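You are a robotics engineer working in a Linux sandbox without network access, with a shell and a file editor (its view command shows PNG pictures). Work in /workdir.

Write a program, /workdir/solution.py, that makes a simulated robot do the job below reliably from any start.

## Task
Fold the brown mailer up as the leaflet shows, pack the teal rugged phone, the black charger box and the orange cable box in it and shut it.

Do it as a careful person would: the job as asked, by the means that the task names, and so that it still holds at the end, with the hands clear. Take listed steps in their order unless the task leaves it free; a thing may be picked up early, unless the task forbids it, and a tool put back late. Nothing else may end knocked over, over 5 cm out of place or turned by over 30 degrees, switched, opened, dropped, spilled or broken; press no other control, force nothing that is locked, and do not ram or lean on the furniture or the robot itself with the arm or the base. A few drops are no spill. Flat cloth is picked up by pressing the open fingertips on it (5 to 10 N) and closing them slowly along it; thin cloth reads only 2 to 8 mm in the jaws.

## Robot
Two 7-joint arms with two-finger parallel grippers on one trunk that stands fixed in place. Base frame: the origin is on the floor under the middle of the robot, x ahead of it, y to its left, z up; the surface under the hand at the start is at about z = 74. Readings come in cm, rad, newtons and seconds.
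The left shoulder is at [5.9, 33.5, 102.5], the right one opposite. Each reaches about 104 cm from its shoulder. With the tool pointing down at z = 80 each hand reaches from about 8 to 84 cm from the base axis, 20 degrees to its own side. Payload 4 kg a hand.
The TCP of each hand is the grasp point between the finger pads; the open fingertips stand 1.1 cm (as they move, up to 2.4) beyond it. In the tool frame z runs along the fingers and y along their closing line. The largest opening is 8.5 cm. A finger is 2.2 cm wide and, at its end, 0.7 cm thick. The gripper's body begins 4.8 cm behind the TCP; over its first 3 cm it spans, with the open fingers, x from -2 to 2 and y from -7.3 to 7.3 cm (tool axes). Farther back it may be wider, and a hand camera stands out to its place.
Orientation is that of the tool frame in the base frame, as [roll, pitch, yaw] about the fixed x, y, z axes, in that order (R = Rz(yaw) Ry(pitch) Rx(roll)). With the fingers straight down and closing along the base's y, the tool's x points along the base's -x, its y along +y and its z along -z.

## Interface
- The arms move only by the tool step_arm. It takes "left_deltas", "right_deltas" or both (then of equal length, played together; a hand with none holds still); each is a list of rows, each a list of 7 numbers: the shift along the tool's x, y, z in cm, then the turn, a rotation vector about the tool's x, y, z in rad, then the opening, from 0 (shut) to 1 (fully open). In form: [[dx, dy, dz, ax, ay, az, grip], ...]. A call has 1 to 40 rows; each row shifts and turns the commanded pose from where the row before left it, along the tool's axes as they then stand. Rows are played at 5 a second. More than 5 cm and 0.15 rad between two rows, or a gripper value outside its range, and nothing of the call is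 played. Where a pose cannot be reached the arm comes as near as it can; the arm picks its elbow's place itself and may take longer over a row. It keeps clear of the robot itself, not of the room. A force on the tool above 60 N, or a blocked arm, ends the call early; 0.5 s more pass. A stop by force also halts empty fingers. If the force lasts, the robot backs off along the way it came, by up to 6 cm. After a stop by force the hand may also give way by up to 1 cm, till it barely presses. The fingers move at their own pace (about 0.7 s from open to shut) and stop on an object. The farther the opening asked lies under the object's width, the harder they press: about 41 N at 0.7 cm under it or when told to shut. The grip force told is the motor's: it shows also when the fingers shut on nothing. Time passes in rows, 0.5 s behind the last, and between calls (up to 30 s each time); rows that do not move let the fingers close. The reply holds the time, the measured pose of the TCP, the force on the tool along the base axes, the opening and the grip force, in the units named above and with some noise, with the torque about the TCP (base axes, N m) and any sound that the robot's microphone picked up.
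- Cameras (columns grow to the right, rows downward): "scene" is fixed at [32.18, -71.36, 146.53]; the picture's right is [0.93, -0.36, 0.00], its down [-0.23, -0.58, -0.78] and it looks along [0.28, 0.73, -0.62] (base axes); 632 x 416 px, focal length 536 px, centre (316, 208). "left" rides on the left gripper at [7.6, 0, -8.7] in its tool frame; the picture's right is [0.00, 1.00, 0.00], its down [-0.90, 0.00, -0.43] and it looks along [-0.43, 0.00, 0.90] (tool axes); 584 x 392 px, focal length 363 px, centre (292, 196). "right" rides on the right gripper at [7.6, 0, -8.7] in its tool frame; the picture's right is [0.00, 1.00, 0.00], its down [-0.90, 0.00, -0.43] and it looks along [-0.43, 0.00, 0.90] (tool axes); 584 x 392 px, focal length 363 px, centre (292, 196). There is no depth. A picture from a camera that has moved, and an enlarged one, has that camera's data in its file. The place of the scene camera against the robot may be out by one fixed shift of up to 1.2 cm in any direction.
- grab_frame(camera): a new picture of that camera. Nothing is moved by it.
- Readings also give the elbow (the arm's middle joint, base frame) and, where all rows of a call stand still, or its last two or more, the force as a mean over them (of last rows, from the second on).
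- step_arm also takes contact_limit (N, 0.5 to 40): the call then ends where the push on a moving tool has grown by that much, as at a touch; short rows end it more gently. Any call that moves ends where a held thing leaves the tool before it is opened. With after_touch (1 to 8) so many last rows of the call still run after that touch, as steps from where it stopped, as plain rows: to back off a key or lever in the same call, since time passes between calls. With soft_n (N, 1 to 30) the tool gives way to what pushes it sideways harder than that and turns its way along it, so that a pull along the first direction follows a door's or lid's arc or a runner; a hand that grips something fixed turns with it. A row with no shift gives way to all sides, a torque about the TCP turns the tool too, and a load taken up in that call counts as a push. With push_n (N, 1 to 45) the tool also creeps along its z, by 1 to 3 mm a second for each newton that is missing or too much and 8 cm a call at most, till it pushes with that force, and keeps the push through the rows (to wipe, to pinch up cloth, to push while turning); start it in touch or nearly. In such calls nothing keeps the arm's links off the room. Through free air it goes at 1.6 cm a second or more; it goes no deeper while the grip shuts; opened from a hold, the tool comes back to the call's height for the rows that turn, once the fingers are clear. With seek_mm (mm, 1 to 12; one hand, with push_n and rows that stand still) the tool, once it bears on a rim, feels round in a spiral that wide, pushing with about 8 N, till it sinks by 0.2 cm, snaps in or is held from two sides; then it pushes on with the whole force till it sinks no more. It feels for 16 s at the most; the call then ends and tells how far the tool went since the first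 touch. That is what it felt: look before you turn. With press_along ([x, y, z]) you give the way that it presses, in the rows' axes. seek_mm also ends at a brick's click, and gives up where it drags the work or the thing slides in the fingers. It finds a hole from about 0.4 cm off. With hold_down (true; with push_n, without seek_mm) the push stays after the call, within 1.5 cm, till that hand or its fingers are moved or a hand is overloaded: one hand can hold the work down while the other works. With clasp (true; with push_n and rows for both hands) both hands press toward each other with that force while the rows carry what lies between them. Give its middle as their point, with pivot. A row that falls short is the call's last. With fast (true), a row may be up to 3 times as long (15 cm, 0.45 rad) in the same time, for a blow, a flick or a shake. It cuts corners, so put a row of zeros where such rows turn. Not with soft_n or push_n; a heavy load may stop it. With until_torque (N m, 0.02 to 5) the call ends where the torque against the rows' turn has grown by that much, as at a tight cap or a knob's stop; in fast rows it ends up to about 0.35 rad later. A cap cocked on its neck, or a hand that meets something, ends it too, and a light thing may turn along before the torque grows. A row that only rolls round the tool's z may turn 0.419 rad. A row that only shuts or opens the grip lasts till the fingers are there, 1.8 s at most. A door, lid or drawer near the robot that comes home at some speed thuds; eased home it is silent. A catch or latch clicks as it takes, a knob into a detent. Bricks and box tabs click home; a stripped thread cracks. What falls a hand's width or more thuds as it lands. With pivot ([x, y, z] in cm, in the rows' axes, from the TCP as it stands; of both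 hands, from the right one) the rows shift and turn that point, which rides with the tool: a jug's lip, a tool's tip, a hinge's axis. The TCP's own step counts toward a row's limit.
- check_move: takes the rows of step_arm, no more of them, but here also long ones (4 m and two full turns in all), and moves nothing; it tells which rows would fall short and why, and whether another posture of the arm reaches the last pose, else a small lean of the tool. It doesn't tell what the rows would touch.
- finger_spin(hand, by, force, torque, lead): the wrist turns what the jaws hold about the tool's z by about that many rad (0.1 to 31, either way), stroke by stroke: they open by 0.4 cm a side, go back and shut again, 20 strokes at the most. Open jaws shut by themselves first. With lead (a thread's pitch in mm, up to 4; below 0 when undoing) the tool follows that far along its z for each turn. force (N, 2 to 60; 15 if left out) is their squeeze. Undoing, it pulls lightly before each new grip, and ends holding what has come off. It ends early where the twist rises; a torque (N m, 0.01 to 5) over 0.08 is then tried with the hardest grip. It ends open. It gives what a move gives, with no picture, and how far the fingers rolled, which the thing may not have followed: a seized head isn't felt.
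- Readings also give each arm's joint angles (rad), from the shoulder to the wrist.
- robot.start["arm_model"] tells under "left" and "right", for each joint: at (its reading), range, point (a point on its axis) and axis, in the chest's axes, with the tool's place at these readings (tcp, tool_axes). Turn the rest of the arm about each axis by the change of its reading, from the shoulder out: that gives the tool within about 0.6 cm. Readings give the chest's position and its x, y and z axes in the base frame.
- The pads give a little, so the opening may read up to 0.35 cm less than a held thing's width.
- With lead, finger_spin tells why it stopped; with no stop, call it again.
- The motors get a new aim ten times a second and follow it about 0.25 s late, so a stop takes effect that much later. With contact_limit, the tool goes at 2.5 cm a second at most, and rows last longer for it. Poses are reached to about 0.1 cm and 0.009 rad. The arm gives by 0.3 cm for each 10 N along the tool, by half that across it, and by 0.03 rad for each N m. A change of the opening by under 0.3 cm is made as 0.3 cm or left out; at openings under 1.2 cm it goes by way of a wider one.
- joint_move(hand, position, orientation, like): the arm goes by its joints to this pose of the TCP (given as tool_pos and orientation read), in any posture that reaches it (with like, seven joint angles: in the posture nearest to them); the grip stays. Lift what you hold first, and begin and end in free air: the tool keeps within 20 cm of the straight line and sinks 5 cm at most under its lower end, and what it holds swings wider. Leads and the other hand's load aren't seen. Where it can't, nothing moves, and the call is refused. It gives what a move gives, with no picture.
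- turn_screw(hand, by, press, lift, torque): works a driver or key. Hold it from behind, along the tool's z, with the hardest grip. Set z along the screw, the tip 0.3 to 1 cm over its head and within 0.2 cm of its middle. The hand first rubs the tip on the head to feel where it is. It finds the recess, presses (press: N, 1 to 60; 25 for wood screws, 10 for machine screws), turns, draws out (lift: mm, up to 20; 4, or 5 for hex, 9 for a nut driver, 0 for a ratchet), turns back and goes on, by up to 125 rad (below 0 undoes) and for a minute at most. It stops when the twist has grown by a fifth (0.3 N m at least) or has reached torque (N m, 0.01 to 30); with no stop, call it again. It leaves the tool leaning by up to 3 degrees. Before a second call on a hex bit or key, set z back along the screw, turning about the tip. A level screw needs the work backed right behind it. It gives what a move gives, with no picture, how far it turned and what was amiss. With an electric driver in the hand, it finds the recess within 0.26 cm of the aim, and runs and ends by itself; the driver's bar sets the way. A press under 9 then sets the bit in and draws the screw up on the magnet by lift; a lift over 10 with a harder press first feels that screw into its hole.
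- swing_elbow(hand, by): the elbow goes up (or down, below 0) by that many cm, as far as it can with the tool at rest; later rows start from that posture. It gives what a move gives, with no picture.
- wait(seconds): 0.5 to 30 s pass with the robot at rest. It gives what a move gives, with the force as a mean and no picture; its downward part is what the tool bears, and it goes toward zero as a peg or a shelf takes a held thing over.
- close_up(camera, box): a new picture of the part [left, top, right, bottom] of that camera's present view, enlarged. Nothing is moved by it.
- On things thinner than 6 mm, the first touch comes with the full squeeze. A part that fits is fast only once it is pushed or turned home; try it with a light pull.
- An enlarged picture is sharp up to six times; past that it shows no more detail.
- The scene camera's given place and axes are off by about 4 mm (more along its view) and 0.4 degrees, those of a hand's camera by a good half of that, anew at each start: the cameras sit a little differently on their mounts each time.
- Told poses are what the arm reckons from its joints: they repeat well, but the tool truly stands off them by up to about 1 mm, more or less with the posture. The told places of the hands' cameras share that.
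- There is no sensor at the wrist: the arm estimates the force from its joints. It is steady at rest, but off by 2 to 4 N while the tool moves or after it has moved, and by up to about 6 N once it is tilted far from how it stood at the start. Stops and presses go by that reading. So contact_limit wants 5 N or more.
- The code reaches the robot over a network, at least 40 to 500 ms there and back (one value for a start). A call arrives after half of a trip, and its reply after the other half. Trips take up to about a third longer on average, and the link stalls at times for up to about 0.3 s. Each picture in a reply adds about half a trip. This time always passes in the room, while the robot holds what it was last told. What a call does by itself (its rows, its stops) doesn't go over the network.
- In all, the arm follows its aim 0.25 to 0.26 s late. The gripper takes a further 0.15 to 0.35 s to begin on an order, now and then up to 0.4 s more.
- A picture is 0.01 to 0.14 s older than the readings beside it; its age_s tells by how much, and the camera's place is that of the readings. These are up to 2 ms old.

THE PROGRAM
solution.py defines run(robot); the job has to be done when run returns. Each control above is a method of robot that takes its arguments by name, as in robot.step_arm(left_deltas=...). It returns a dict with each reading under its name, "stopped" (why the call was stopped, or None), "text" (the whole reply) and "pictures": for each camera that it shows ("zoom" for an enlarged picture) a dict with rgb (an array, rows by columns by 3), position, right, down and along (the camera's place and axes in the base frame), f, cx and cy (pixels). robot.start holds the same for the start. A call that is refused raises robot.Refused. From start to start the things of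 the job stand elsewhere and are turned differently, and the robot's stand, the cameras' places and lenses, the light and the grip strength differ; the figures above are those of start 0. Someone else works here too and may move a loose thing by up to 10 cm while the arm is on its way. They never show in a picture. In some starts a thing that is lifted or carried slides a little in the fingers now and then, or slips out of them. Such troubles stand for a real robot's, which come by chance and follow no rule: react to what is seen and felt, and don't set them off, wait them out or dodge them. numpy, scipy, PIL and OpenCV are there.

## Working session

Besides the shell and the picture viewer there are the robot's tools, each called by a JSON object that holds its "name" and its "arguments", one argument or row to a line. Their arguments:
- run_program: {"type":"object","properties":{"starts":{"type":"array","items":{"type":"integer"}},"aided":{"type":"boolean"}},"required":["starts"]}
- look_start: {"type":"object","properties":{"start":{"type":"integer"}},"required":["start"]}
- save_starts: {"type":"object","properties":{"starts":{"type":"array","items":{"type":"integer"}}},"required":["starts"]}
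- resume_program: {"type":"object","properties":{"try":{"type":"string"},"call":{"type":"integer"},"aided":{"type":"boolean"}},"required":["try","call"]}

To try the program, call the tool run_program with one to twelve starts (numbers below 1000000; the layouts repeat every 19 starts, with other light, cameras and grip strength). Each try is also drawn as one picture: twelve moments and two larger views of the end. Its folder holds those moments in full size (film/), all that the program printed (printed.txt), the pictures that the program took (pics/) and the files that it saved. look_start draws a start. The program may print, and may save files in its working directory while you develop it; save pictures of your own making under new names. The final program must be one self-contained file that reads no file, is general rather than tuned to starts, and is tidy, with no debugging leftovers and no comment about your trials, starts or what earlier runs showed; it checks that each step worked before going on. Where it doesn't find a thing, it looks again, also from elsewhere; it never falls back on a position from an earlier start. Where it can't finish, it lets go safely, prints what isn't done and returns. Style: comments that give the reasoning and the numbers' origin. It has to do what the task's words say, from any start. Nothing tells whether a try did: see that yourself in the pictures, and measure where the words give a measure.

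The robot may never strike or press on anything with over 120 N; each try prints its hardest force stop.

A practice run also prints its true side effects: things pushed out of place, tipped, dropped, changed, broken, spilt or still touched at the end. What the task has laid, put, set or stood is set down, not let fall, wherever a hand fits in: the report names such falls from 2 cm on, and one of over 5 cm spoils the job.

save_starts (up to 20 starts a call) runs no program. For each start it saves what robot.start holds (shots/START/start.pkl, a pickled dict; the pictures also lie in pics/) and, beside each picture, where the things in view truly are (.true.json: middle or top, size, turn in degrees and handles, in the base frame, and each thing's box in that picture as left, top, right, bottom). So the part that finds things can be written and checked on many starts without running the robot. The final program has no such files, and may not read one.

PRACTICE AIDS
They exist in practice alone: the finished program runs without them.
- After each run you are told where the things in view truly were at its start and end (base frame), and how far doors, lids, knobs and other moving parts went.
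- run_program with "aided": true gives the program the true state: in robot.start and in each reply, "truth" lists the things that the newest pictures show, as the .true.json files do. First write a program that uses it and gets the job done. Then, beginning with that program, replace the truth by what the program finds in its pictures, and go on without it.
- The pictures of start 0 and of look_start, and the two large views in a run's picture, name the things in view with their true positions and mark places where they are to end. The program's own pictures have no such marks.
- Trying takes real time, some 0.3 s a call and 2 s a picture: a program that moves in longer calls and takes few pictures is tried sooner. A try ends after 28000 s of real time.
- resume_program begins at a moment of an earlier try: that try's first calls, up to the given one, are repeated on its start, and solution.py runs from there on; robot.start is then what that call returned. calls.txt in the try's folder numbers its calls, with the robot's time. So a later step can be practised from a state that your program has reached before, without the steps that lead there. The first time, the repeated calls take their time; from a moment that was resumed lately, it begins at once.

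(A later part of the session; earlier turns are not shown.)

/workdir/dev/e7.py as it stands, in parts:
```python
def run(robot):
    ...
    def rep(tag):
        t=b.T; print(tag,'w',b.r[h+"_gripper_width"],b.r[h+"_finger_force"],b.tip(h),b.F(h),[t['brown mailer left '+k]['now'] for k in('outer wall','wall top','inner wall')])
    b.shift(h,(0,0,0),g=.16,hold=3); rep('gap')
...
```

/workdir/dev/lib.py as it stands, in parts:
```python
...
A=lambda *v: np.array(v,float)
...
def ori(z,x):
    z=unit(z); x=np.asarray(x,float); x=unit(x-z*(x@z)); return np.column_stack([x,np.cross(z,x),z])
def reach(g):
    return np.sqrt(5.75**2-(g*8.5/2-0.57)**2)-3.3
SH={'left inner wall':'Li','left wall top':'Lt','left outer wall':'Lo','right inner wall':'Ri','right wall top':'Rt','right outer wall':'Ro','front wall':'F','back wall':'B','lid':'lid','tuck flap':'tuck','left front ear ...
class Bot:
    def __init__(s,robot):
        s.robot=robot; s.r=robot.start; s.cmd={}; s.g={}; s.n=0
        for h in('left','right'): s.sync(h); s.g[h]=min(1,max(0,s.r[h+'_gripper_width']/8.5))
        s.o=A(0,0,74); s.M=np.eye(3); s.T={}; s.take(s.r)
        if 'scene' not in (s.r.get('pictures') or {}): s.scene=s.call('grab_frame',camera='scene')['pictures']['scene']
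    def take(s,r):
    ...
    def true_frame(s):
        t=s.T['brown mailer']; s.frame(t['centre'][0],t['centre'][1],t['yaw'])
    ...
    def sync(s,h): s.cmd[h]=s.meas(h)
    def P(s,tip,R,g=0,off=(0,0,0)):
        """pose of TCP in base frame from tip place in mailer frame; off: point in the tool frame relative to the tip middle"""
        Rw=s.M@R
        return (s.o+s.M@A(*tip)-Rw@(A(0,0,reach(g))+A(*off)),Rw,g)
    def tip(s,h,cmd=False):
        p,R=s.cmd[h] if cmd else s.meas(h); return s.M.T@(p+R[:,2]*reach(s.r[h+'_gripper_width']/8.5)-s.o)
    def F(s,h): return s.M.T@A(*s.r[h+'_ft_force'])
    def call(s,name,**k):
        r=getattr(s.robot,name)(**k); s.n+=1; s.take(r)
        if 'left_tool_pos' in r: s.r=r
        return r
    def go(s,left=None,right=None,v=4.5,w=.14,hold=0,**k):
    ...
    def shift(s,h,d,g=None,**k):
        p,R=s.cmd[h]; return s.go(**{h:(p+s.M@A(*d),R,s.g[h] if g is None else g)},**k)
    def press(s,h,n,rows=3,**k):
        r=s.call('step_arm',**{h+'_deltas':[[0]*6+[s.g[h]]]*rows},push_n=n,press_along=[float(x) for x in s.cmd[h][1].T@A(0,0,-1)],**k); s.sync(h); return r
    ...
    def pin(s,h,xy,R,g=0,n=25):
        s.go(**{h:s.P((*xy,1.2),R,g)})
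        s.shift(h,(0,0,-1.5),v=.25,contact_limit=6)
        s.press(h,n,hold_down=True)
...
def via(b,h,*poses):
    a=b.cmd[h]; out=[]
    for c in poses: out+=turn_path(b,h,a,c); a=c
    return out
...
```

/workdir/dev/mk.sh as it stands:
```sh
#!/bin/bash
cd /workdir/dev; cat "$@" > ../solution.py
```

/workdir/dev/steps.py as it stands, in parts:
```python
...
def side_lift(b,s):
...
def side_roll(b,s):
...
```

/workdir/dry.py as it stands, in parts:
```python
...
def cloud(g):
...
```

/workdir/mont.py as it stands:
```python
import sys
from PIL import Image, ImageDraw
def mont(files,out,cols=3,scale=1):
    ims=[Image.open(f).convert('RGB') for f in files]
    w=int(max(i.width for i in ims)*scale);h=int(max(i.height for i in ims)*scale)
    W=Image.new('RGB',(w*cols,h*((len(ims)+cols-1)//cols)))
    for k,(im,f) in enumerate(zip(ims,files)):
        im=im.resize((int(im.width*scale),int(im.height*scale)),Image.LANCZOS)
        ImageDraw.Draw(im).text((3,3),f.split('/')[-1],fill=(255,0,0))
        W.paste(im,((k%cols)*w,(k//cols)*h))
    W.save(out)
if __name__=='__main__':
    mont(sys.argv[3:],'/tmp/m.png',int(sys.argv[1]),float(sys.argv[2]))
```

```bash
cd /workdir; ls runs/018_start16 runs/018_start16/pics runs/020_start16/pics pics; cat runs/018_start16/calls.txt | tail -25; cat runs/018_start16/printed.txt | tail -30; cat runs/020_start16/printed.txt
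```

```text
pics:

runs/018_start16:
calls.txt
film
film.png
pics
printed.txt
solution.py

runs/018_start16/pics:
000_left.json
000_left.png
000_right.json
000_right.png
000_scene.json
000_scene.png
027_scene.json
027_scene.png
031_zoom.json
031_zoom.png
036_zoom.json
036_zoom.png
067_zoom.json
067_zoom.png
077_zoom.json
077_zoom.png
081_zoom.json
081_zoom.png
084_zoom.json
084_zoom.png
091_zoom.json
091_zoom.png
093_zoom.json
093_zoom.png

runs/020_start16/pics:
091_scene.json
091_scene.png
111_left.json
111_left.png
47 141.9 s step_arm
48 143.4 s step_arm
49 143.8 s close_up
50 148.4 s step_arm
51 150.2 s step_arm
52 151.7 s step_arm
53 154.2 s step_arm
54 155.6 s step_arm
55 157.5 s step_arm
56 159.2 s step_arm
57 159.6 s close_up
58 161.6 s step_arm
59 164.2 s step_arm
60 165.9 s step_arm
61 166.3 s close_up
62 168.0 s step_arm
63 168.6 s close_up
64 170.4 s step_arm
65 172.0 s step_arm
66 173.8 s step_arm
67 175.9 s step_arm
68 177.8 s step_arm
69 178.2 s close_up
70 179.8 s step_arm
71 180.3 s close_up
#22 top R[12.06  4.12  2.73] F[-0.2  3.2  3.5] M[-0.12  0.19  0.2 ] -96/1 F=80 B=143 Rfe=-1 Rbe=-18
   q right [-0.304, 1.14, -0.503, 2.363, 0.792, -0.803, 1.728] [42.21, -45.01, 120.3]
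#23  L[-23.93  -2.91  16.55] F[-0.2 -2.7  0.2] R[12.06  4.12  2.73] F[-0.2  3.2  3.5] M[-0.12  0.19  0.2 ] -96/1 F=80 B=143 Rfe=-1 Rbe=-18
#27 out M[-0.23  0.28  0.1 ] -97/0 B=81 Lfe=-1 Rfe=-1 Rbe=3
#31 pin L[-2.98 -1.03  0.58] F[-1.8 -8.7 31.6] R[17.55  5.71  6.23] F[-1.3  0.8 -1.5] M[0.  0.  0.1] -97/0 F=80 B=81 Lfe=-1 Lbe=-1 Rbe=3
#33 ear R[6.21 5.   2.9 ] F[-0.  -0.7  0.2] M[-0.01  0.1   0.1 ] -97/0 F=80 B=66 Lfe=-1 Lbe=-1 Rfe=-1 Rbe=156
#35 ear R[ 6.79 -4.87  3.27] F[-0.2  2.2 -0.4] M[-0.01  0.1   0.1 ] -97/0 F=66 B=66 Lfe=-1 Lbe=-1 Rfe=156 Rbe=89
#36 ears M[-0.01  0.1   0.1 ] -97/0 F=66 B=66 Lfe=-1 Lbe=-1 Rfe=87 Rbe=89
#41 pin L[-19.02  -0.18  10.71] F[-0.9 -2.3  1.5] R[ 2.9  -1.01  0.46] F[ 6.7 -2.3 30.6] M[0.  0.  0.1] -97/0 F=66 B=66 Lfe=-1 Rfe=87 Rbe=89
#42 ear L[-6.35  4.95  2.74] F[-0.2 -2.8 -0.1] M[0.25 0.43 0.1 ] -101/0 F=66 B=69 lid=1 Lfe=-1 Lbe=144 Rfe=87 Rbe=89
#44 ear L[-6.98 -4.88  3.14] F[-0.2 -1.   0.9] M[0.25 0.43 0.1 ] -101/0 F=62 B=69 lid=1 Lfe=167 Lbe=81 Rfe=87 Rbe=89
#45 ears M[0.25 0.43 0.1 ] -101/0 F=66 B=69 Lfe=94 Lbe=81 Rfe=87 Rbe=89
#46 front up L[-12.09  -9.03   9.94] F[ 0.5 -2.5  1.7] M[0.25 0.43 0.1 ] -101/0 F=82 B=69 lid=1 Lfe=93 Lbe=81 Rfe=87 Rbe=89
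#47 back up L[-12.09   5.56  12.92] F[-0.4 -0.7 -0.6] M[0.25 0.43 0.1 ] -101/0 F=82 B=92 lid=6 Lfe=93 Lbe=81 Rfe=87 Rbe=89 Lw=23
#49 erect M[0.25 0.43 0.1 ] -101/0 F=82 B=82 lid=1 Lfe=93 Lbe=81 Rfe=87 Rbe=89 Lw=8
#52 in L[-20.27   0.     0.3 ] F[-16.3  -3.    0.8] M[-0.1  -0.02  0.1 ] -101/0 F=82 B=82 lid=1 Lfe=93 Lbe=81 Rfe=87 Rbe=89
#53 42 L[-18.64  -0.     4.57] F[-10.7  -3.3   6.7] M[-0.1  -0.02  0.1 ] -101/0 Li=30 Lt=13 F=82 B=82 Lfe=93 Lbe=81 Rfe=87 Rbe=89 Lw=8
#54 off L[-21.02  -0.01   0.4 ] F[ 1.2 -1.3  0.9] M[-0.1  -0.02  0.1 ] -101/0 Li=10 F=82 B=82 lid=1 Lfe=93 Lbe=81 Rfe=87 Rbe=89
#55 25 L[-16.39   0.01   7.55] F[-1.2 -1.6  0.1] M[-0.1  -0.02  0.1 ] -101/0 Li=30 Lt=14 Lo=20 F=82 B=82 Lfe=93 Lbe=81 Rfe=87 Rbe=89 Lw=8
#56 86 L[-6.13 -0.07 11.46] F[-0.7 -2.   2.7] M[-0.1  -0.02  0.1 ] -101/0 Li=26 Lt=10 Lo=82 F=82 B=80 lid=1 Lfe=93 Rfe=87 Rbe=89 Lw=8
#58 rel L[-19.57  -0.01  13.31] F[-1.4 -1.3  1.1] M[-0.1  -0.02  0.1 ] -101/0 Li=14 Lt=1 F=82 B=80 lid=1 Lfe=93 Rfe=87 Rbe=89 Lw=8
#59 90 L[-13.94  -0.28  11.07] F[-0.9  0.   0.4] M[0.  0.  0.1] -101/0 Li=18 Lt=5 Lo=82 F=82 B=78 Lfe=93 Lbe=87 Rfe=87 Rbe=89 Lw=8
#60 over L[-9.15 -0.3   7.03] F[1.4 1.1 2.9] M[0.  0.  0.1] -101/0 Li=36 Lt=52 Lo=91 F=82 B=78 Lfe=98 Lbe=96 Rfe=87 Rbe=89 Lw=8
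#62 down L[-9.49 -0.37  3.1 ] F[ 1.4 -0.6  3.5] M[0.  0.  0.1] -101/0 Li=88 Lt=54 Lo=91 F=82 B=79 Lfe=94 Lbe=94 Rfe=87 Rbe=89 Lw=8
#64 shut 0.5 4.32 L[-9.35 -0.33  3.03] F[ 4.7 -0.   0.4] M[0.  0.  0.1] -101/0 Li=99 Lt=52 Lo=89 F=82 B=79 Lfe=90 Lbe=89 Rfe=87 Rbe=89 Lw=8
#65 shut 0.3 2.59 L[-9.13 -0.34  3.02] F[ 6.5 -0.5  0. ] M[-0.22  0.06  0.1 ] -101/0 Li=106 Lt=51 Lo=89 F=82 B=79 Lfe=90 Lbe=89 Rfe=87 Rbe=89 Lw=8
#66 shut 0.2 2.0 L[-9.21 -0.33  2.98] F[ 5.1 -0.4  0.6] M[-0.22  0.06  0.1 ] -101/0 Li=112 Lt=50 Lo=90 F=82 B=80 Lfe=89 Lbe=89 Rfe=87 Rbe=89 Lw=8
#67 shut 0 0.92 L[-9.71 -0.34  2.97] F[-1.2 -2.5  1.5] M[-0.22  0.06  0.1 ] -101/0 Li=123 Lt=56 Lo=90 F=82 B=80 Lfe=90 Lbe=90 Rfe=87 Rbe=89 Lw=8
#68 open L[-9.51 -0.33  2.99] F[1.8 0.2 1. ] M[-0.22  0.06  0.1 ] -101/0 Li=110 Lt=47 Lo=89 F=82 B=81 Lfe=89 Lbe=89 Rfe=87 Rbe=89 Lw=8
#71 out L[-9.59 -0.33 12.08] F[ 1.6 -0.8 -1.2] M[-0.22  0.06  0.1 ] -101/0 Li=68 Lt=30 Lo=51 F=82 B=81 Lfe=89 Lbe=81 Rfe=87 Rbe=89 Lw=8
gap w 1.44 1.6 [-9.24 -0.36  3.01] [ 2.21 -1.4  -0.1 ] [90.3, 50.4, 120.3]
up w 1.48 3.4 [-9.39 -0.37  5.63] [ 1.77 -1.79 -1.2 ] [88.8, 38.8, 110.7]
iron w 1.4 2.6 [-9.35 -0.33  5.14] [-1.53 -0.5   3.3 ] [89.6, 46.9, 112.8]
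   NOTE 5 ['stopped in row 2 (left hand): the held thing left the tool; the commanded pose is now the measured one']
iron w 1.4 1.9 [-9.35 -0.3   4.45] [ 1.04 -0.1   0.1 ] [89.8, 50.5, 115.7]
iron w 1.4 2.1 [-9.33 -0.33  3.81] [ 1.33 -0.05  4.2 ] [90.0, 51.3, 117.9]
iron w 1.37 0.8 [-9.34 -0.33  3.09] [ 0.58 -0.91  2.8 ] [90.3, 52.0, 119.7]
iron w 1.37 1.8 [-9.33 -0.35  2.47] [ 1.1 -0.4  2.1] [90.3, 52.2, 120.5]
light w 1.04 9.1 [-9.46 -0.39  3.76] [-0.86 -3.94 -1.2 ] [90.4, 55.1, 121.3]
drag w 1.01 7.4 [-9.49 -0.38  3.74] [-1.68 -5.52  7.4 ] [90.4, 56.9, 120.7]
drag w 1.01 4.8 [-9.52 -0.23  3.28] [-0.62 -3.08  7.  ] [90.4, 58.6, 119.8]
drag w 0.95 5.3 [-9.51 -0.14  2.87] [-0.41 -2.63  7.7 ] [90.4, 58.9, 119.9]
drag w 0.95 4.4 [-9.55 -0.1   2.41] [-0.63 -0.94  7.9 ] [90.4, 59.3, 119.9]
   NOTE 15 ['stopped in row 1 (left hand): the held thing left the tool; the commanded pose is now the measured one']
drag w 0.95 3.2 [-9.56 -0.07  1.95] [ 0.27 -0.35 -1.  ] [90.4, 60.1, 119.4]
drag w 0.92 4.6 [-9.57 -0.05  1.82] [-0.48 -1.72  6.4 ] [90.4, 60.4, 119.2]
open w 3.4 0.9 [-9.53 -0.1   1.91] [ 2.19 -1.82  0.5 ] [89.5, 51.5, 112.2]
up w 3.4 0.0 [-9.65 -0.11 10.58] [ 0.79 -1.99 -0.1 ] [51.3, 31.7, 71.6]
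```

View /workdir/start0/pics/000_scene.png

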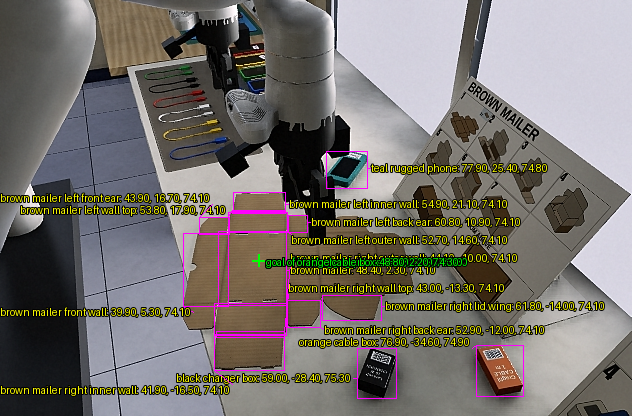

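```bash
cd /workdir; python mont.py 2 1 runs/018_start16/pics/084_zoom.png runs/018_start16/pics/091_zoom.png runs/018_start16/pics/093_zoom.png runs/020_start16/pics/111_left.png; cat dev/last.sh; cat dry.py
```

```text
#!/bin/bash
cd /workdir; date; d=$(ls -dt runs/* | head -1); echo $d; python3 mont.py ${1:-3} ${2:-0.8} $(ls $d/pics/*.png | grep -v /000_)
"""kinematic dry run of solution.py: hand-hand clearance, wrist reach, lowest point"""
import sys,pickle,numpy as np,importlib.util
from scipy.spatial import cKDTree
from scipy.spatial.transform import Rotation as Rot
def reach(g): return np.sqrt(5.75**2-(g*8.5/2-0.57)**2)-3.3
def box(x0,x1,y0,y1,z0,z1,st=1.0):
    f=lambda a,b:np.linspace(a,b,max(2,int(abs(b-a)/st)+2)); return np.stack(np.meshgrid(f(x0,x1),f(y0,y1),f(z0,z1)),-1).reshape(-1,3)
_c={}
def cloud(g):
    g=round(g,1)
    if g in _c: return _c[g]
    t=reach(g); w=g*4.25; P=[]
    for s in(-1,1):
        P+=[box(-1.1,1.1,s*w,s*(w+.75),t-3.75,t),box(-1.95,1.95,s*w,s*(w+3.1),t-5.6,t-4.6),box(-1.95,1.95,0,s*(6+1.3*g),-7.5,-5.0)]
    a=np.linspace(0,6.28,20)
    for z in np.arange(-31,-6.5,1.5): r=3.75 if z>-11 else 4.6; P.append(np.c_[r*np.cos(a),r*np.sin(a),z+0*a])
    P+=[box(6.2,9,-1.4,1.4,-10.2,-7.2),box(4,8.5,-4.5,4.5,-20,-14,1.5),box(-6.5,-4,-2.5,2.5,-16,-11,1.5)]
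    _c[g]=np.vstack(P); return _c[g]
class Fake:
    class Refused(Exception): pass
    def __init__(s,x,y,yaw):
        s.start=pickle.load(open('shots/16/start.pkl','rb')); s.n=0; s.t=0
        s.truth=[dict(name='brown mailer',centre=[x,y,74.1],yaw=yaw,tilt=0)]; s.start['truth']=s.truth
        s.P={h:[np.array(s.start[h+'_tool_pos']),Rot.from_euler('xyz',s.start[h+'_orientation']).as_matrix(),1.] for h in('left','right')}
    def pts(s,h): p,R,g=s.P[h]; return p+cloud(g)@R.T
    def reply(s,stopped=None):
        r=dict(s.start); r.update(text='',stopped=stopped,truth=s.truth,t=s.t)
        for h,(p,R,g) in s.P.items(): r[h+'_tool_pos']=list(p); r[h+'_orientation']=list(Rot.from_matrix(R).as_euler('xyz')); r[h+'_gripper_width']=max(.36,g*8.5); r[h+'_mean force']=[0,0,0]
        return r
    def step_arm(s,left_deltas=None,right_deltas=None,**k):
        s.n+=1; D={h:d for h,d in(('left',left_deltas),('right',right_deltas)) if d}; dm=99; wr={h:[99,0] for h in D}; low=99; st=None
        for i in range(len(next(iter(D.values())))):
            s.t+=.2
            for h,d in D.items():
                p,R,g=s.P[h]; row=np.array(d[i]); s.P[h]=[p+R@row[:3],R@Rot.from_rotvec(row[3:6]).as_matrix(),row[6]]
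                p,R,g=s.P[h]; w=np.linalg.norm(p-30.9*R[:,2]-[5.9,33.5 if h=='left' else -33.5,102.5]); wr[h]=[min(wr[h][0],w),max(wr[h][1],w)]
                low=min(low,s.pts(h)[np.abs(cloud(g)[:,2]-reach(g))>4,2].min()-74)
                if 'contact_limit' in k and s.pts(h)[:,2].min()<74.05: st='touch'
            dm=min(dm,cKDTree(s.pts('left')).query(s.pts('right'),distance_upper_bound=8)[0].min())
            if st: break
        s.t+=.8; bad=[]
        if dm<2.5: bad.append(f'hands {dm:.1f}')
        if low<1.2: bad.append(f'low {low:.1f}')
        for h,(a,c) in wr.items():
            if a<25 or c>70: bad.append(f'{h} wrist {a:.0f}..{c:.0f}')
        if bad: sys.stderr.write(f'call {s.n} t={s.t:.0f} {[f.f_code.co_name for f in stack()][2:5]}: {bad}\n')
        return s.reply(st)
    def wait(s,seconds): s.n+=1; s.t+=seconds; return s.reply()
    def grab_frame(s,**k): return s.reply()
    close_up=grab_frame
def stack():
    f=sys._getframe(2); o=[]
    while f: o.append(f); f=f.f_back
    return o
if __name__=='__main__':
    import io,contextlib
    sp=importlib.util.spec_from_file_location('sol','solution.py'); m=importlib.util.module_from_spec(sp); sp.loader.exec_module(m)
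    f=Fake(*[float(a) for a in sys.argv[1:4]])
    with contextlib.redirect_stdout(io.StringIO()): m.run(f)
    print('time',round(f.t),'calls',f.n)
```

View /tmp/m.png

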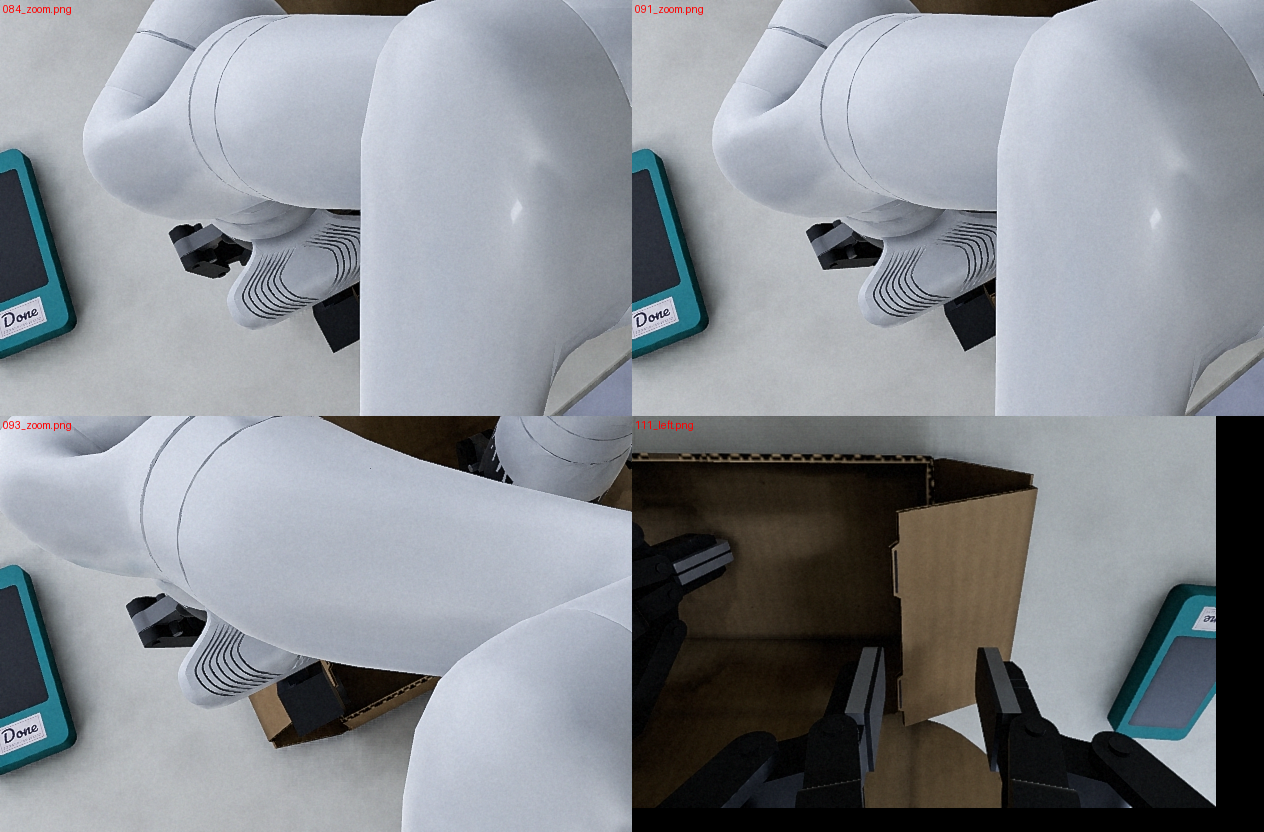

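```bash
cd /workdir; cat > dev/e8.py <<'E'
def run(robot):
    b=Bot(robot); b.true_frame(); h='left'; b.g[h]=0
    def rep(tag):
        t=b.T; print(tag,'w',b.r[h+"_gripper_width"],b.r[h+"_finger_force"],b.tip(h),b.F(h),[t['brown mailer left '+k]['now'] for k in('outer wall','wall top','inner wall')])
    b.shift(h,(0,0,0),g=.16,hold=3); rep('gap')
    R=ori((0,.55,-1),(0,-1,0))
    b.go(left=b.P((-9.55,1.5,3.5),R,.16),v=1,w=.06); rep('lean')
    b.go(left=b.P((-9.55,1.5,3.5),R,.135),hold=3); rep('narrow')
    for i in range(9):
        b.shift(h,(0,0,-.35),v=.35); rep('down')
        if b.F(h)[2]>35: break
    b.call('grab_frame',camera='left');b.call('grab_frame',camera='right')
    b.shift(h,(0,0,0),g=0,hold=4); rep('shut')
    b.shift(h,(0,0,0),g=.4,hold=3); rep('open'); b.shift(h,(0,0,9)); rep('up')
    b.call('grab_frame',camera='left')
E
dev/mk.sh lib.py steps.py e8.py
```

```text
(no output)
```

{"name": "resume_program", "arguments": {
  "try": "018_start16",
  "call": 67,
  "aided": true
}}

```text
start 16: the program ran to its end; ended at 203 s after 19 calls; force stops 0; side effects: mailer is still touched; picture: runs/021_start16/film.png
truly, at the start (base frame, cm): brown mailer middle [41.4, 8.6, 74.1], turned -98.0 degrees; teal rugged phone middle [56.2, 34.4, 74.8], turned -107.0 degrees; brown mailer inside top [41.8, 8.5, 74.3], turned -98.0 degrees; black charger box middle [65.7, -16.9, 75.3], turned -84.0 degrees; orange cable box middle [37.8, -25.9, 74.9], turned 179.0 degrees; brown mailer left back ear middle [51.9, 19.4, 74.1], turned to 0.0 degrees (shut 90.0, open 0.0); brown mailer left wall top middle [43.6, 24.9, 74.1], turned to 0.0 degrees (shut 90.0, open 0.0); brown mailer left outer wall middle [43.1, 21.4,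 74.1], turned to -0.0 degrees (shut 90.0, open 0.0); brown mailer left inner wall middle [44.1, 28.3, 74.1], turned to 0.0 degrees (shut 90.0, open 0.0); brown mailer left lid wing middle [60.7, 17.1, 74.1], turned to 0.0 degrees (shut 90.0, open 0.0); brown mailer back wall middle [50.4, 7.4, 74.1], turned to -0.0 degrees (shut 90.0, open 0.0); brown mailer left front ear middle [34.2, 21.8, 74.1], turned to -0.0 degrees (shut 90.0, open 0.0); brown mailer right back ear middle [48.7, -4.6, 74.1], turned to -0.0 degrees (shut 90.0, open 0.0); brown mailer right inner wall middle [38.8, -11.2, 74.1], turned to 0.0 degrees (shut 90.0, open 0.0); brown mailer right lid wing middle [57.8, -4.8, 74.1], turned to 0.0 degrees (shut 90.0, open 0.0); brown mailer right wall top middle [39.2, -7.8, 74.1], turned to 0.0 degrees (shut 90.0, open 0.0)
truly, at the end (base frame, cm): brown mailer middle [42.8, 8.7, 74.1], turned -101.0 degrees; teal rugged phone middle [56.2, 34.4, 74.8], turned -107.0 degrees; brown mailer inside top [43.2, 8.6, 74.3], turned -101.0 degrees; black charger box middle [65.7, -16.9, 75.3], turned -84.0 degrees; orange cable box middle [37.8, -25.9, 74.9], turned 179.0 degrees; brown mailer left inner wall middle [45.0, 19.5, 81.0], turned to 71.3 degrees (shut 90.0, open 0.0); brown mailer front wall middle [36.6, 9.9, 77.2], turned to 81.8 degrees (shut 90.0, open 0.0); brown mailer right front ear middle [37.2, 0.0, 77.5], turned to 86.7 degrees (shut 90.0, open 0.0); brown mailer left lid wing middle [52.0, 18.0, 86.2], turned to 7.9 degrees (shut 90.0, open 0.0); brown mailer right back ear middle [44.6, -1.4, 77.5], turned to 89.2 degrees (shut 90.0, open 0.0); brown mailer left wall top middle [45.5, 22.2, 79.4], turned to 32.6 degrees (shut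 90.0, open 0.0); brown mailer back wall middle [49.0, 7.4, 77.3], turned to 81.9 degrees (shut 90.0, open 0.0); brown mailer left front ear middle [41.0, 18.8, 77.5], turned to 87.7 degrees (shut 90.0, open 0.0); brown mailer left outer wall middle [45.1, 20.3, 76.6], turned to 51.3 degrees (shut 90.0, open 0.0); brown mailer right outer wall middle [40.2, -4.1, 74.2], turned to 0.5 degrees (shut 90.0, open 0.0); brown mailer lid middle [50.2, 7.2, 86.1], turned to 0.9 degrees (shut 90.0, open 0.0)
truly, parts that move: brown mailer left back ear turns from 90 (shut) to 0 (open) degrees: 0 at the start, 0 to 0 on the way, 0 at the end; brown mailer left wall top turns from 90 (shut) to 0 (open) degrees: 0 at the start, 0 to 61.2 on the way, 32.6 at the end; brown mailer left outer wall turns from 90 (shut) to 0 (open) degrees: -0 at the start, -0 to 90.5 on the way, 51.3 at the end; brown mailer left inner wall turns from 90 (shut) to 0 (open) degrees: 0 at the start, 0 to 123.1 on the way, 71.3 at the end; brown mailer left lid wing turns from 90 (shut) to 0 (open) degrees: 0 at the start, 0 to 7.9 on the way, 7.9 at the end; brown mailer back wall turns from 90 (shut) to 0 (open) degrees: -0 at the start, -0 to 82.2 on the way, 81.9 at the end; brown mailer left front ear turns from 90 (shut) to 0 (open) degrees: -0 at the start, -0 to 90.1 on the way, 87.7 at the end; brown mailer right back ear turns from 90 (shut) to 0 (open) degrees: -0 at the start, -0 to 89.2 on the way, 89.2 at the end
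gap w 1.44 1.6 [-9.25 -0.36  3.  ] [ 2.31 -1.39 -0.2 ] [90.3, 50.4, 120.3]
lean w 1.4 1.6 [-9.28  1.45  3.61] [ 2.93 -2.49 -2.3 ] [90.4, 49.4, 121.5]
narrow w 1.21 2.4 [-9.34  1.45  3.56] [ 2.5  -1.86 -2.4 ] [90.4, 53.2, 120.9]
   NOTE 5 ['stopped in row 1 (left hand): the held thing left the tool; the commanded pose is now the measured one']
down w 1.21 2.5 [-9.38  1.54  3.38] [ 1.31 -0.46 -3.5 ] [90.3, 54.9, 119.9]
down w 1.21 2.4 [-9.36  1.57  3.2 ] [ 0.8  -0.97  3.  ] [90.3, 55.1, 120.1]
down w 1.15 2.6 [-9.37  1.57  2.83] [ 0.68 -0.89  3.1 ] [90.4, 55.5, 120.3]
down w 1.15 2.1 [-9.39  1.58  2.47] [ 0.76 -0.77  2.1 ] [90.4, 55.9, 120.2]
down w 1.21 2.7 [-9.4   1.59  2.08] [ 1.21 -0.48  2.1 ] [90.4, 56.2, 120.1]
down w 1.15 2.1 [-9.4   1.55  1.71] [ 0.17 -0.37  0.5 ] [90.4, 56.6, 120.2]
down w 1.15 2.2 [-9.39  1.57  1.34] [-0.   -0.51  0.1 ] [90.4, 56.9, 120.1]
down w 1.21 1.8 [-9.38  1.54  1.11] [-0.28 -0.67  3.6 ] [90.4, 57.2, 119.8]
down w 1.15 2.0 [-9.37  1.56  1.02] [ 1.08 -2.95 12.1 ] [90.3, 57.9, 119.2]
shut w 0.95 37.6 [-9.5   1.52  1.  ] [-0.18 -0.65  6.1 ] [90.3, 61.2, 118.5]
open w 3.4 0.0 [-9.53  1.49  1.17] [-0.03  2.24  0.7 ] [90.4, 56.8, 110.6]
up w 3.4 0.1 [-9.46  1.45  9.65] [-0.06 -0.73 -1.6 ] [51.3, 32.6, 71.3]
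```

```bash
cd /workdir; cat > dev/e8.py <<'E'
def run(robot):
    b=Bot(robot); b.true_frame(); h='left'; b.g[h]=0; b.g['right']=0
    def rep(tag):
        t=b.T
        try: print(tag,'w',b.r[h+"_gripper_width"],b.r[h+"_finger_force"],b.tip(h),b.F(h),b.tip('right'),b.F('right'),[t['brown mailer left '+k]['now'] for k in('outer wall','wall top','inner wall')])
        except KeyError: pass
    b.shift('right',(2,0,9)); b.sync('right')
    b.shift(h,(0,0,0),g=.16,hold=3); rep('gap')
    R=ori((0,.7,-1),(0,-1,0))
    b.go(left=b.P((-9.5,-1.5,2.5),R,.16),v=1,w=.06); rep('lean')
    b.go(left=b.P((-9.5,-1.5,2.5),R,.125),hold=3); rep('narrow')
    R=ori((-.6,0,-1),(1,0,0))
    b.go(right=b.P((-8.6,1.5,8.6),R)); rep('over')
    b.shift('right',(0,0,-2),v=.25,contact_limit=6); rep('touch')
    for n in (10,16,22,28,34,40):
        b.press('right',n,hold_down=True); rep(n)
    b.call('grab_frame',camera='left');b.call('grab_frame',camera='right')
    b.shift(h,(0,0,0),g=0,hold=4); rep('shut')
    b.shift('right',(6,0,6))
    b.shift(h,(0,0,0),g=.4,hold=3); rep('open'); b.shift(h,(0,0,9)); rep('up')
    b.call('grab_frame',camera='left')
E
dev/mk.sh lib.py steps.py e8.py; python - <<'E'
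import sys; sys.path.insert(0,'.')
from dry import *
exec(open('dev/lib.py').read())
def C(tip,R,g): return A(*tip)-R[:,2]*reach(g)+cloud(g)@R.T
for ly,lt,ry,rt in ((.7,-1.5,1.5,.6),(.55,-1.5,1.5,.6),(.7,-1,1.5,.35),(.4,-2,2,.6)):
    L=C((-9.5,lt,2.5),ori((0,ly,-1),(0,-1,0)),.1); R=C((-8.6,ry,7.2),ori((-rt,0,-1),(1,0,0)),0)
    print(cKDTree(L).query(R)[0].min(),R[:,1].max(),L[:,2].min())
E
```

```text
1.3865491911809553 7.5 1.8691914212003389
0.48851510920166424 7.5 1.969889375250629
0.3054092727770202 7.5 1.8691914212003389
0.30213605620006506 8.0 2.091470256010486
```

{"name": "resume_program", "arguments": {
  "try": "018_start16",
  "call": 67,
  "aided": true
}}

```text
start 16: the program ran to its end; ended at 208 s after 20 calls; force stops 0; side effects: mailer lid is still touched; picture: runs/022_start16/film.png
truly, at the start (base frame, cm): brown mailer middle [41.4, 8.6, 74.1], turned -98.0 degrees; teal rugged phone middle [56.2, 34.4, 74.8], turned -107.0 degrees; brown mailer inside top [41.8, 8.5, 74.3], turned -98.0 degrees; black charger box middle [65.7, -16.9, 75.3], turned -84.0 degrees; orange cable box middle [37.8, -25.9, 74.9], turned 179.0 degrees; brown mailer left back ear middle [51.9, 19.4, 74.1], turned to 0.0 degrees (shut 90.0, open 0.0); brown mailer left wall top middle [43.6, 24.9, 74.1], turned to 0.0 degrees (shut 90.0, open 0.0); brown mailer left outer wall middle [43.1, 21.4, 74.1], turned to -0.0 degrees (shut 90.0, open 0.0); brown mailer left inner wall middle [44.1, 28.3, 74.1], turned to 0.0 degrees (shut 90.0, open 0.0); brown mailer left lid wing middle [60.7, 17.1, 74.1], turned to 0.0 degrees (shut 90.0, open 0.0); brown mailer back wall middle [50.4, 7.4, 74.1], turned to -0.0 degrees (shut 90.0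, open 0.0); brown mailer left front ear middle [34.2, 21.8, 74.1], turned to -0.0 degrees (shut 90.0, open 0.0); brown mailer right back ear middle [48.7, -4.6, 74.1], turned to -0.0 degrees (shut 90.0, open 0.0); brown mailer right inner wall middle [38.8, -11.2, 74.1], turned to 0.0 degrees (shut 90.0, open 0.0); brown mailer right lid wing middle [57.8, -4.8, 74.1], turned to 0.0 degrees (shut 90.0, open 0.0); brown mailer right wall top middle [39.2, -7.8, 74.1], turned to 0.0 degrees (shut 90.0, open 0.0)
truly, at the end (base frame, cm): brown mailer middle [42.3, 8.5, 74.2], turned -101.0 degrees; teal rugged phone middle [56.2, 34.4, 74.8], turned -107.0 degrees; brown mailer inside top [42.7, 8.5, 74.3], turned -101.0 degrees; black charger box middle [65.7, -16.9, 75.3], turned -84.0 degrees; orange cable box middle [37.8, -25.9, 74.9], turned 179.0 degrees; brown mailer lid middle [49.7, 7.2, 86.1], turned to -1.9 degrees (shut 90.0, open 0.0); brown mailer left wall top middle [44.0, 17.9, 80.6], turned to 73.5 degrees (shut 90.0, open 0.0); brown mailer left lid wing middle [51.4, 18.0, 86.2], turned to 7.8 degrees (shut 90.0, open 0.0); brown mailer back wall middle [48.5, 7.4, 77.3], turned to 83.1 degrees (shut 90.0, open 0.0); brown mailer left inner wall middle [44.0, 17.5, 77.5], turned to 105.6 degrees (shut 90.0, open 0.0); brown mailer left front ear middle [40.5, 18.6, 77.5], turned to 89.5 degrees (shut 90.0, open 0.0); brown mailer left outer wall middle [44.1, 18.2, 77.3], turned to 89.7 degrees (shut 90.0, open 0.0); brown mailer tuck flap middle [51.0, 6.9, 94.5], turned to 0.0 degrees (shut 90.0, open 0.0); brown mailer left back ear middle [47.6, 17.2, 77.5], turned to 89.5 degrees (shut 90.0, open 0.0); brown mailer front wall middle [36.1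, 9.7, 77.3], turned to 83.4 degrees (shut 90.0, open 0.0); brown mailer right back ear middle [44.1, -1.5, 77.5], turned to 89.0 degrees (shut 90.0, open 0.0)
truly, parts that move: brown mailer left back ear turns from 90 (shut) to 0 (open) degrees: 0 at the start, 0 to 89.5 on the way, 89.5 at the end; brown mailer left wall top turns from 90 (shut) to 0 (open) degrees: 0 at the start, 0 to 78 on the way, 73.5 at the end; brown mailer left outer wall turns from 90 (shut) to 0 (open) degrees: -0 at the start, -0 to 90.5 on the way, 89.7 at the end; brown mailer left inner wall turns from 90 (shut) to 0 (open) degrees: 0 at the start, 0 to 123.1 on the way, 105.6 at the end; brown mailer left lid wing turns from 90 (shut) to 0 (open) degrees: 0 at the start, 0 to 7.9 on the way, 7.8 at the end; brown mailer back wall turns from 90 (shut) to 0 (open) degrees: -0 at the start, -0 to 83.3 on the way, 83.1 at the end; brown mailer left front ear turns from 90 (shut) to 0 (open) degrees: -0 at the start, -0 to 89.9 on the way, 89.5 at the end; brown mailer right back ear turns from 90 (shut) to 0 (open) degrees: -0 at the start, -0 to 89.2 on the way, 89 at the end
gap w 1.24 3.7 [-9.34 -0.34  2.97] [ 2.01 -1.44  0.9 ] [ 5.05 -1.22  7.73] [ 0.3   1.59 -0.9 ] [90.4, 52.4, 121.1]
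   NOTE 4 ['left hand out of reach, approached as far as the arm can: row 8 (row 8: joint 4 at its end (1 is at the shoulder); short by 0.3 cm and 0.052 rad)', 'stopped in row 8 (left hand): the held thing left the tool; the commanded pose is now the measured one']
lean w 1.21 1.7 [-9.25 -1.14  2.56] [ 0.7  -0.47 -2.3 ] [ 5.05 -1.22  7.72] [ 0.61  0.53 -0.4 ] [90.3, 55.8, 119.9]
   NOTE 5 ['left hand out of reach, approached as far as the arm can: row 1 (row 1: joint 4 at its end (1 is at the shoulder); short by 0.7 cm and 0.105 rad)']
narrow w 1.15 3.8 [-9.24 -1.16  2.56] [ 0.43 -0.63 -2.7 ] [ 5.05 -1.22  7.72] [ 0.51  0.51 -0.3 ] [90.4, 55.3, 120.9]
over w 1.12 2.7 [-9.24 -1.14  2.57] [ 0.9   0.07 -2.1 ] [-8.7   1.45  8.57] [ 0.8   2.19 -0.3 ] [90.4, 56.8, 120.2]
touch w 1.12 2.2 [-9.23 -1.15  2.59] [ 0.57  0.21 -1.5 ] [-8.57  1.39  6.56] [-1.89  1.36 -0.5 ] [90.4, 57.2, 119.9]
10 w 1.12 3.3 [-9.28 -1.16  2.55] [-1.08  0.3  -2.5 ] [-8.77  1.44  6.42] [ 2.01 -1.44  8.8 ] [90.3, 57.4, 119.5]
16 w 1.12 3.0 [-9.29 -1.15  2.55] [-2.13  0.5  -2.6 ] [-8.81  1.45  6.4 ] [ 3.55 -0.43 15.  ] [90.3, 58.0, 119.0]
22 w 1.12 3.3 [-9.36 -1.17  2.54] [-2.8   0.78 -2.5 ] [-8.9   1.46  6.37] [ 6.13 -1.66 21.7 ] [90.2, 59.5, 117.9]
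28 w 1.12 3.4 [-9.4  -1.17  2.54] [-3.56  1.04 -2.6 ] [-8.95  1.47  6.34] [ 7.17 -1.76 27.2 ] [90.1, 63.0, 114.9]
34 w 1.12 3.9 [-9.41 -1.14  2.55] [-4.48  1.57 -2.6 ] [-9.02  1.49  6.3 ] [ 8.1  -3.93 33.3 ] [90.0, 65.0, 113.2]
40 w 1.12 4.1 [-9.51 -1.12  2.53] [-5.99  2.5  -3.1 ] [-9.09  1.49  6.24] [ 9.3  -2.78 39.2 ] [89.9, 68.9, 110.2]
shut w 0.95 39.8 [-9.5  -1.1   2.56] [-6.15  2.27 -3.3 ] [-8.98  1.54  6.18] [11.84 -4.32 40.1 ] [89.7, 78.0, 102.3]
open w 3.4 0.1 [-9.25 -1.18  2.69] [ 0.84 -0.65 -2.5 ] [-2.78  1.45  9.59] [-1.19  0.89 -1.  ] [89.7, 74.2, 104.9]
up w 3.4 0.1 [-9.32 -1.22 11.68] [-0.03 -2.45 -2.1 ] [-2.77  1.44  9.59] [-1.19  1.4  -1.4 ] [89.7, 73.6, 105.5]
```

```bash
cd /workdir; cat > dev/e8.py <<'E'
def run(robot):
    b=Bot(robot); b.true_frame(); h='left'; b.g[h]=0; b.g['right']=0
    def rep(tag):
        t=b.T
        ex={k:v for k,v in b.r.items() if not k.startswith(('left_','right_','chest')) and k not in('truth','text','t','pictures') and v}
        notes=[l[:100] for l in b.r['text'].split('\n') if not l.startswith(('t:','left_','right_','chest'))]
        try: print(tag,b.r[h+"_gripper_width"],b.F(h),b.tip('right')[[0,2]],b.F('right'),[t['brown mailer left '+k]['now'] for k in('outer wall','wall top','inner wall')],ex,[n for n in notes if 'click' in n or 'sound' in n or 'hear' in n])
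        except KeyError: pass
    b.shift('right',(2,0,9)); b.sync('right')
    b.shift(h,(0,0,0),g=.16,hold=3)
    R=ori((0,.55,-1),(0,-1,0))
    b.go(left=b.P((-9.5,-2,2),R,.16),v=1,w=.06)
    b.go(left=b.P((-9.5,-2,2),R,.125),hold=3); rep('narrow')
    R=ori((-.45,-.1,-1),(1,0,0))
    b.go(right=b.P((-8.9,2,8.6),R)); rep('over')
    b.shift('right',(0,0,-2),v=.25,contact_limit=6); rep('touch')
    for n in (30,45,45):
        b.press('right',n,hold_down=True,rows=5); rep(n)
    for i in range(2):
        b.shift(h,(0,0,0),g=0,hold=4); rep('shut')
        b.call('wait',seconds=3); rep('wait')
        b.shift(h,(0,0,0),g=.16,hold=4); rep('open')
    print(b.r['text'][-600:])
    b.call('grab_frame',camera='right')
    b.shift('right',(6,0,6))
    b.shift(h,(0,0,0),g=.4,hold=3); rep('open'); b.shift(h,(0,-3,9)); rep('up')
    b.go(right=b.P((0,0,10),ori((-.8,0,-1),(1,0,0)),1))
    b.call('grab_frame',camera='right')
    b.call('close_up',camera='right',box=[150,50,450,250]); rep('end')
E
dev/mk.sh lib.py steps.py e8.py
```

```text
(no output)
```

{"name": "resume_program", "arguments": {
  "try": "018_start16",
  "call": 67,
  "aided": true
}}

```text
start 16: the program ran to its end; ended at 227 s after 23 calls; force stops 0; side effects: none; picture: runs/023_start16/film.png
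truly, at the start (base frame, cm): brown mailer middle [41.4, 8.6, 74.1], turned -98.0 degrees; teal rugged phone middle [56.2, 34.4, 74.8], turned -107.0 degrees; brown mailer inside top [41.8, 8.5, 74.3], turned -98.0 degrees; black charger box middle [65.7, -16.9, 75.3], turned -84.0 degrees; orange cable box middle [37.8, -25.9, 74.9], turned 179.0 degrees; brown mailer left back ear middle [51.9, 19.4, 74.1], turned to 0.0 degrees (shut 90.0, open 0.0); brown mailer left wall top middle [43.6, 24.9, 74.1], turned to 0.0 degrees (shut 90.0, open 0.0); brown mailer left outer wall middle [43.1, 21.4, 74.1], turned to -0.0 degrees (shut 90.0, open 0.0); brown mailer left inner wall middle [44.1, 28.3, 74.1], turned to 0.0 degrees (shut 90.0, open 0.0); brown mailer left lid wing middle [60.7, 17.1, 74.1], turned to 0.0 degrees (shut 90.0, open 0.0); brown mailer back wall middle [50.4, 7.4, 74.1], turned to -0.0 degrees (shut 90.0, open 0.0); brown mailer left front ear middle [34.2, 21.8, 74.1], turned to -0.0 degrees (shut 90.0, open 0.0); brown mailer right back ear middle [48.7, -4.6, 74.1], turned to -0.0 degrees (shut 90.0, open 0.0); brown mailer right inner wall middle [38.8, -11.2, 74.1], turned to 0.0 degrees (shut 90.0, open 0.0); brown mailer right lid wing middle [57.8, -4.8, 74.1], turned to 0.0 degrees (shut 90.0, open 0.0); brown mailer right wall top middle [39.2, -7.8, 74.1], turned to 0.0 degrees (shut 90.0, open 0.0)
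truly, at the end (base frame, cm): brown mailer middle [43.1, 9.1, 74.1], turned -96.0 degrees; teal rugged phone middle [56.2, 34.4, 74.8], turned -107.0 degrees; brown mailer inside top [43.5, 9.0, 74.3], turned -96.0 degrees; black charger box middle [65.7, -16.9, 75.3], turned -84.0 degrees; orange cable box middle [37.8, -25.9, 74.9], turned 179.0 degrees; brown mailer front wall middle [37.1, 9.7, 77.3], turned to 87.7 degrees (shut 90.0, open 0.0); brown mailer back wall middle [49.1, 8.4, 77.3], turned to 87.2 degrees (shut 90.0, open 0.0); brown mailer left wall top middle [44.1, 18.5, 80.4], turned to 91.1 degrees (shut 90.0, open 0.0); brown mailer lid middle [50.4, 8.3, 86.1], turned to -8.7 degrees (shut 90.0, open 0.0); brown mailer right front ear middle [38.7, -0.2, 77.3], turned to 86.5 degrees (shut 90.0, open 0.0); brown mailer right back ear middle [45.5, -0.8, 77.3], turned to 88.9 degrees (shut 90.0, open 0.0); brown mailer left front ear middle [40.7, 18.9, 77.3], turned to 89.5 degrees (shut 90.0, open 0.0); brown mailer left inner wall middle [44.1, 18.2, 77.3], turned to 88.2 degrees (shut 90.0, open 0.0); brown mailer left outer wall middle [44.1, 18.9, 77.3], turned to 89.5 degrees (shut 90.0, open 0.0); brown mailer left back ear middle [47.5, 18.2, 77.3], turned to 89.5 degrees (shut 90.0, open 0.0); brown mailer left lid wing middle [51.3, 19.3, 86.2], turned to 7.6 degrees (shut 90.0, open 0.0)
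truly, parts that move: brown mailer left back ear turns from 90 (shut) to 0 (open) degrees: 0 at the start, 0 to 89.5 on the way, 89.5 at the end; brown mailer left wall top turns from 90 (shut) to 0 (open) degrees: 0 at the start, 0 to 91.4 on the way, 91.1 at the end; brown mailer left outer wall turns from 90 (shut) to 0 (open) degrees: -0 at the start, -0 to 90.5 on the way, 89.5 at the end; brown mailer left inner wall turns from 90 (shut) to 0 (open) degrees: 0 at the start, 0 to 123.1 on the way, 88.2 at the end; brown mailer left lid wing turns from 90 (shut) to 0 (open) degrees: 0 at the start, 0 to 7.7 on the way, 7.6 at the end; brown mailer back wall turns from 90 (shut) to 0 (open) degrees: -0 at the start, -0 to 87.2 on the way, 87.2 at the end; brown mailer left front ear turns from 90 (shut) to 0 (open) degrees: -0 at the start, -0 to 90 on the way, 89.5 at the end; brown mailer right back ear turns from 90 (shut) to 0 (open) degrees: -0 at the start, -0 to 89.2 on the way, 88.9 at the end
1.87 -0.36  4.  ] [90.4, 58.5, 119.5] {"right joints allow a turn about the tool's z of": [3.491, -3.142]} []
30 1.15 [-1.64  1.62 -1.7 ] [-9.23  6.47] [ 6.01 -5.25 27.9 ] [90.3, 59.6, 118.4] {"right joints allow a turn about the tool's z of": [3.491, -3.142]} []
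45 1.15 [-3.97  2.59 -2.2 ] [-9.43  6.38] [ 8.57 -7.4  45.2 ] [90.1, 64.1, 114.8] {"right joints allow a turn about the tool's z of": [3.665, -3.142]} []
45 1.15 [-4.26  3.04 -2.1 ] [-9.45  6.35] [ 8.35 -7.34 45.2 ] [90.0, 67.3, 112.1] {"right joints allow a turn about the tool's z of": [3.665, -3.142]} []
shut 1.04 [-5.14  3.38 -3.  ] [-9.38  6.32] [11.84 -7.99 44.9 ] [90.0, 69.5, 110.5] {"left joints allow a turn about the tool's z of": [5.76, -0.873]} []
wait 1.04 [-5.8   3.66 -2.9 ] [-9.43  6.31] [11.08 -7.22 44.5 ] [90.0, 69.9, 110.1] {} []
   NOTE 13 ['heard: click, click']
open 1.31 [-0.49 -0.1  -1.7 ] [-9.67  6.21] [ 3.24 -6.2  43.  ] [89.7, 81.4, 98.9] {"left joints allow a turn about the tool's z of": [5.76, -0.873], 'heard': 'click, click'} ['heard: click, click']
shut 0.95 [-2.71 -0.22 -1.5 ] [-9.61  6.16] [ 6.09 -5.13 45.  ] [89.6, 86.2, 94.3] {"left joints allow a turn about the tool's z of": [5.76, -0.873]} []
wait 0.95 [-2.98  0.64 -1.5 ] [-9.65  6.14] [ 5.35 -4.46 44.7 ] [89.6, 86.3, 94.2] {} []
open 1.31 [-0.28 -0.67 -2.5 ] [-9.69  6.09] [ 3.9  -3.83 43.9 ] [89.5, 91.0, 89.4] {"left joints allow a turn about the tool's z of": [5.76, -0.873]} []
 -2.749]
left_elbow: [32.99, 30.91, 134.68]
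right_tool_pos: [46.69, 16.61, 82.25]
right_orientation: [3.053, 0.464, -1.794]
right_ft_force: [-4.5, -3.1, 43.9]
right_mean force: [-4.83, -3.48, 44.35]
right_still pressing with: 45
right_moment: [0.32, -0.11, -0.14]
right_gripper_width: 0.0
right_finger_force: 32.0
right_joint angles: [0.216, 1.087, -1.014, 1.475, -2.26, -0.67, 0.012]
right_elbow: [42.3, -25.91, 122.51]
left joints allow a turn about the tool's z of: [5.76, -0.873]
chest position: [-0.08, -0.04, 102.48]
chest axes: [[1.0, 0.0, 0.0008], [0.0, 1.0, 0.0003], [-0.0008, -0.0003, 1.0]]
open 3.4 [ 0.22 -2.2  -1.9 ] [-3.14  9.17] [-0.96  0.73 -0.5 ] [89.5, 91.1, 88.2] {"left joints allow a turn about the tool's z of": [5.76, -0.873]} []
up 3.4 [ 0.39  0.08 -2.2 ] [-3.15  9.17] [ 0.38  1.19 -0.8 ] [89.5, 91.1, 88.2] {"left joints allow a turn about the tool's z of": [5.061, -1.047]} []
end 3.4 [ 0.63 -0.08 -1.7 ] [0.39 6.96] [-0.56  1.83  0.3 ] [89.5, 91.1, 88.2] {"right joints allow a turn about the tool's z of": [3.665, -6.283]} []
```

```bash
cd /workdir; tail -5 runs/023_start16/calls.txt; cat > dev/e9.py <<'E'
def run(robot):
    b=Bot(robot); b.call('grab_frame',camera='scene'); b.true_frame()
    b.go(right=via(b,'right',b.P((6,0,12),b.M.T@b.cmd['right'][1],.6),b.P((22,0,14),ori((0,0,-1),(0,-1,0)),.6)))
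    pin(b,-1,(-4,-1),R=ori((.2,0,-1),(-1,0,0))); b.call('grab_frame',camera='scene'); b.true_frame(); b.rep('pin')
    side_lift(b,1); b.true_frame(); side_roll(b,1)
E
dev/mk.sh lib.py steps.py e9.py
```

```text
86 220.2 s step_arm
87 222.4 s step_arm
88 225.1 s step_arm
89 225.5 s grab_frame
90 226.1 s close_up
```

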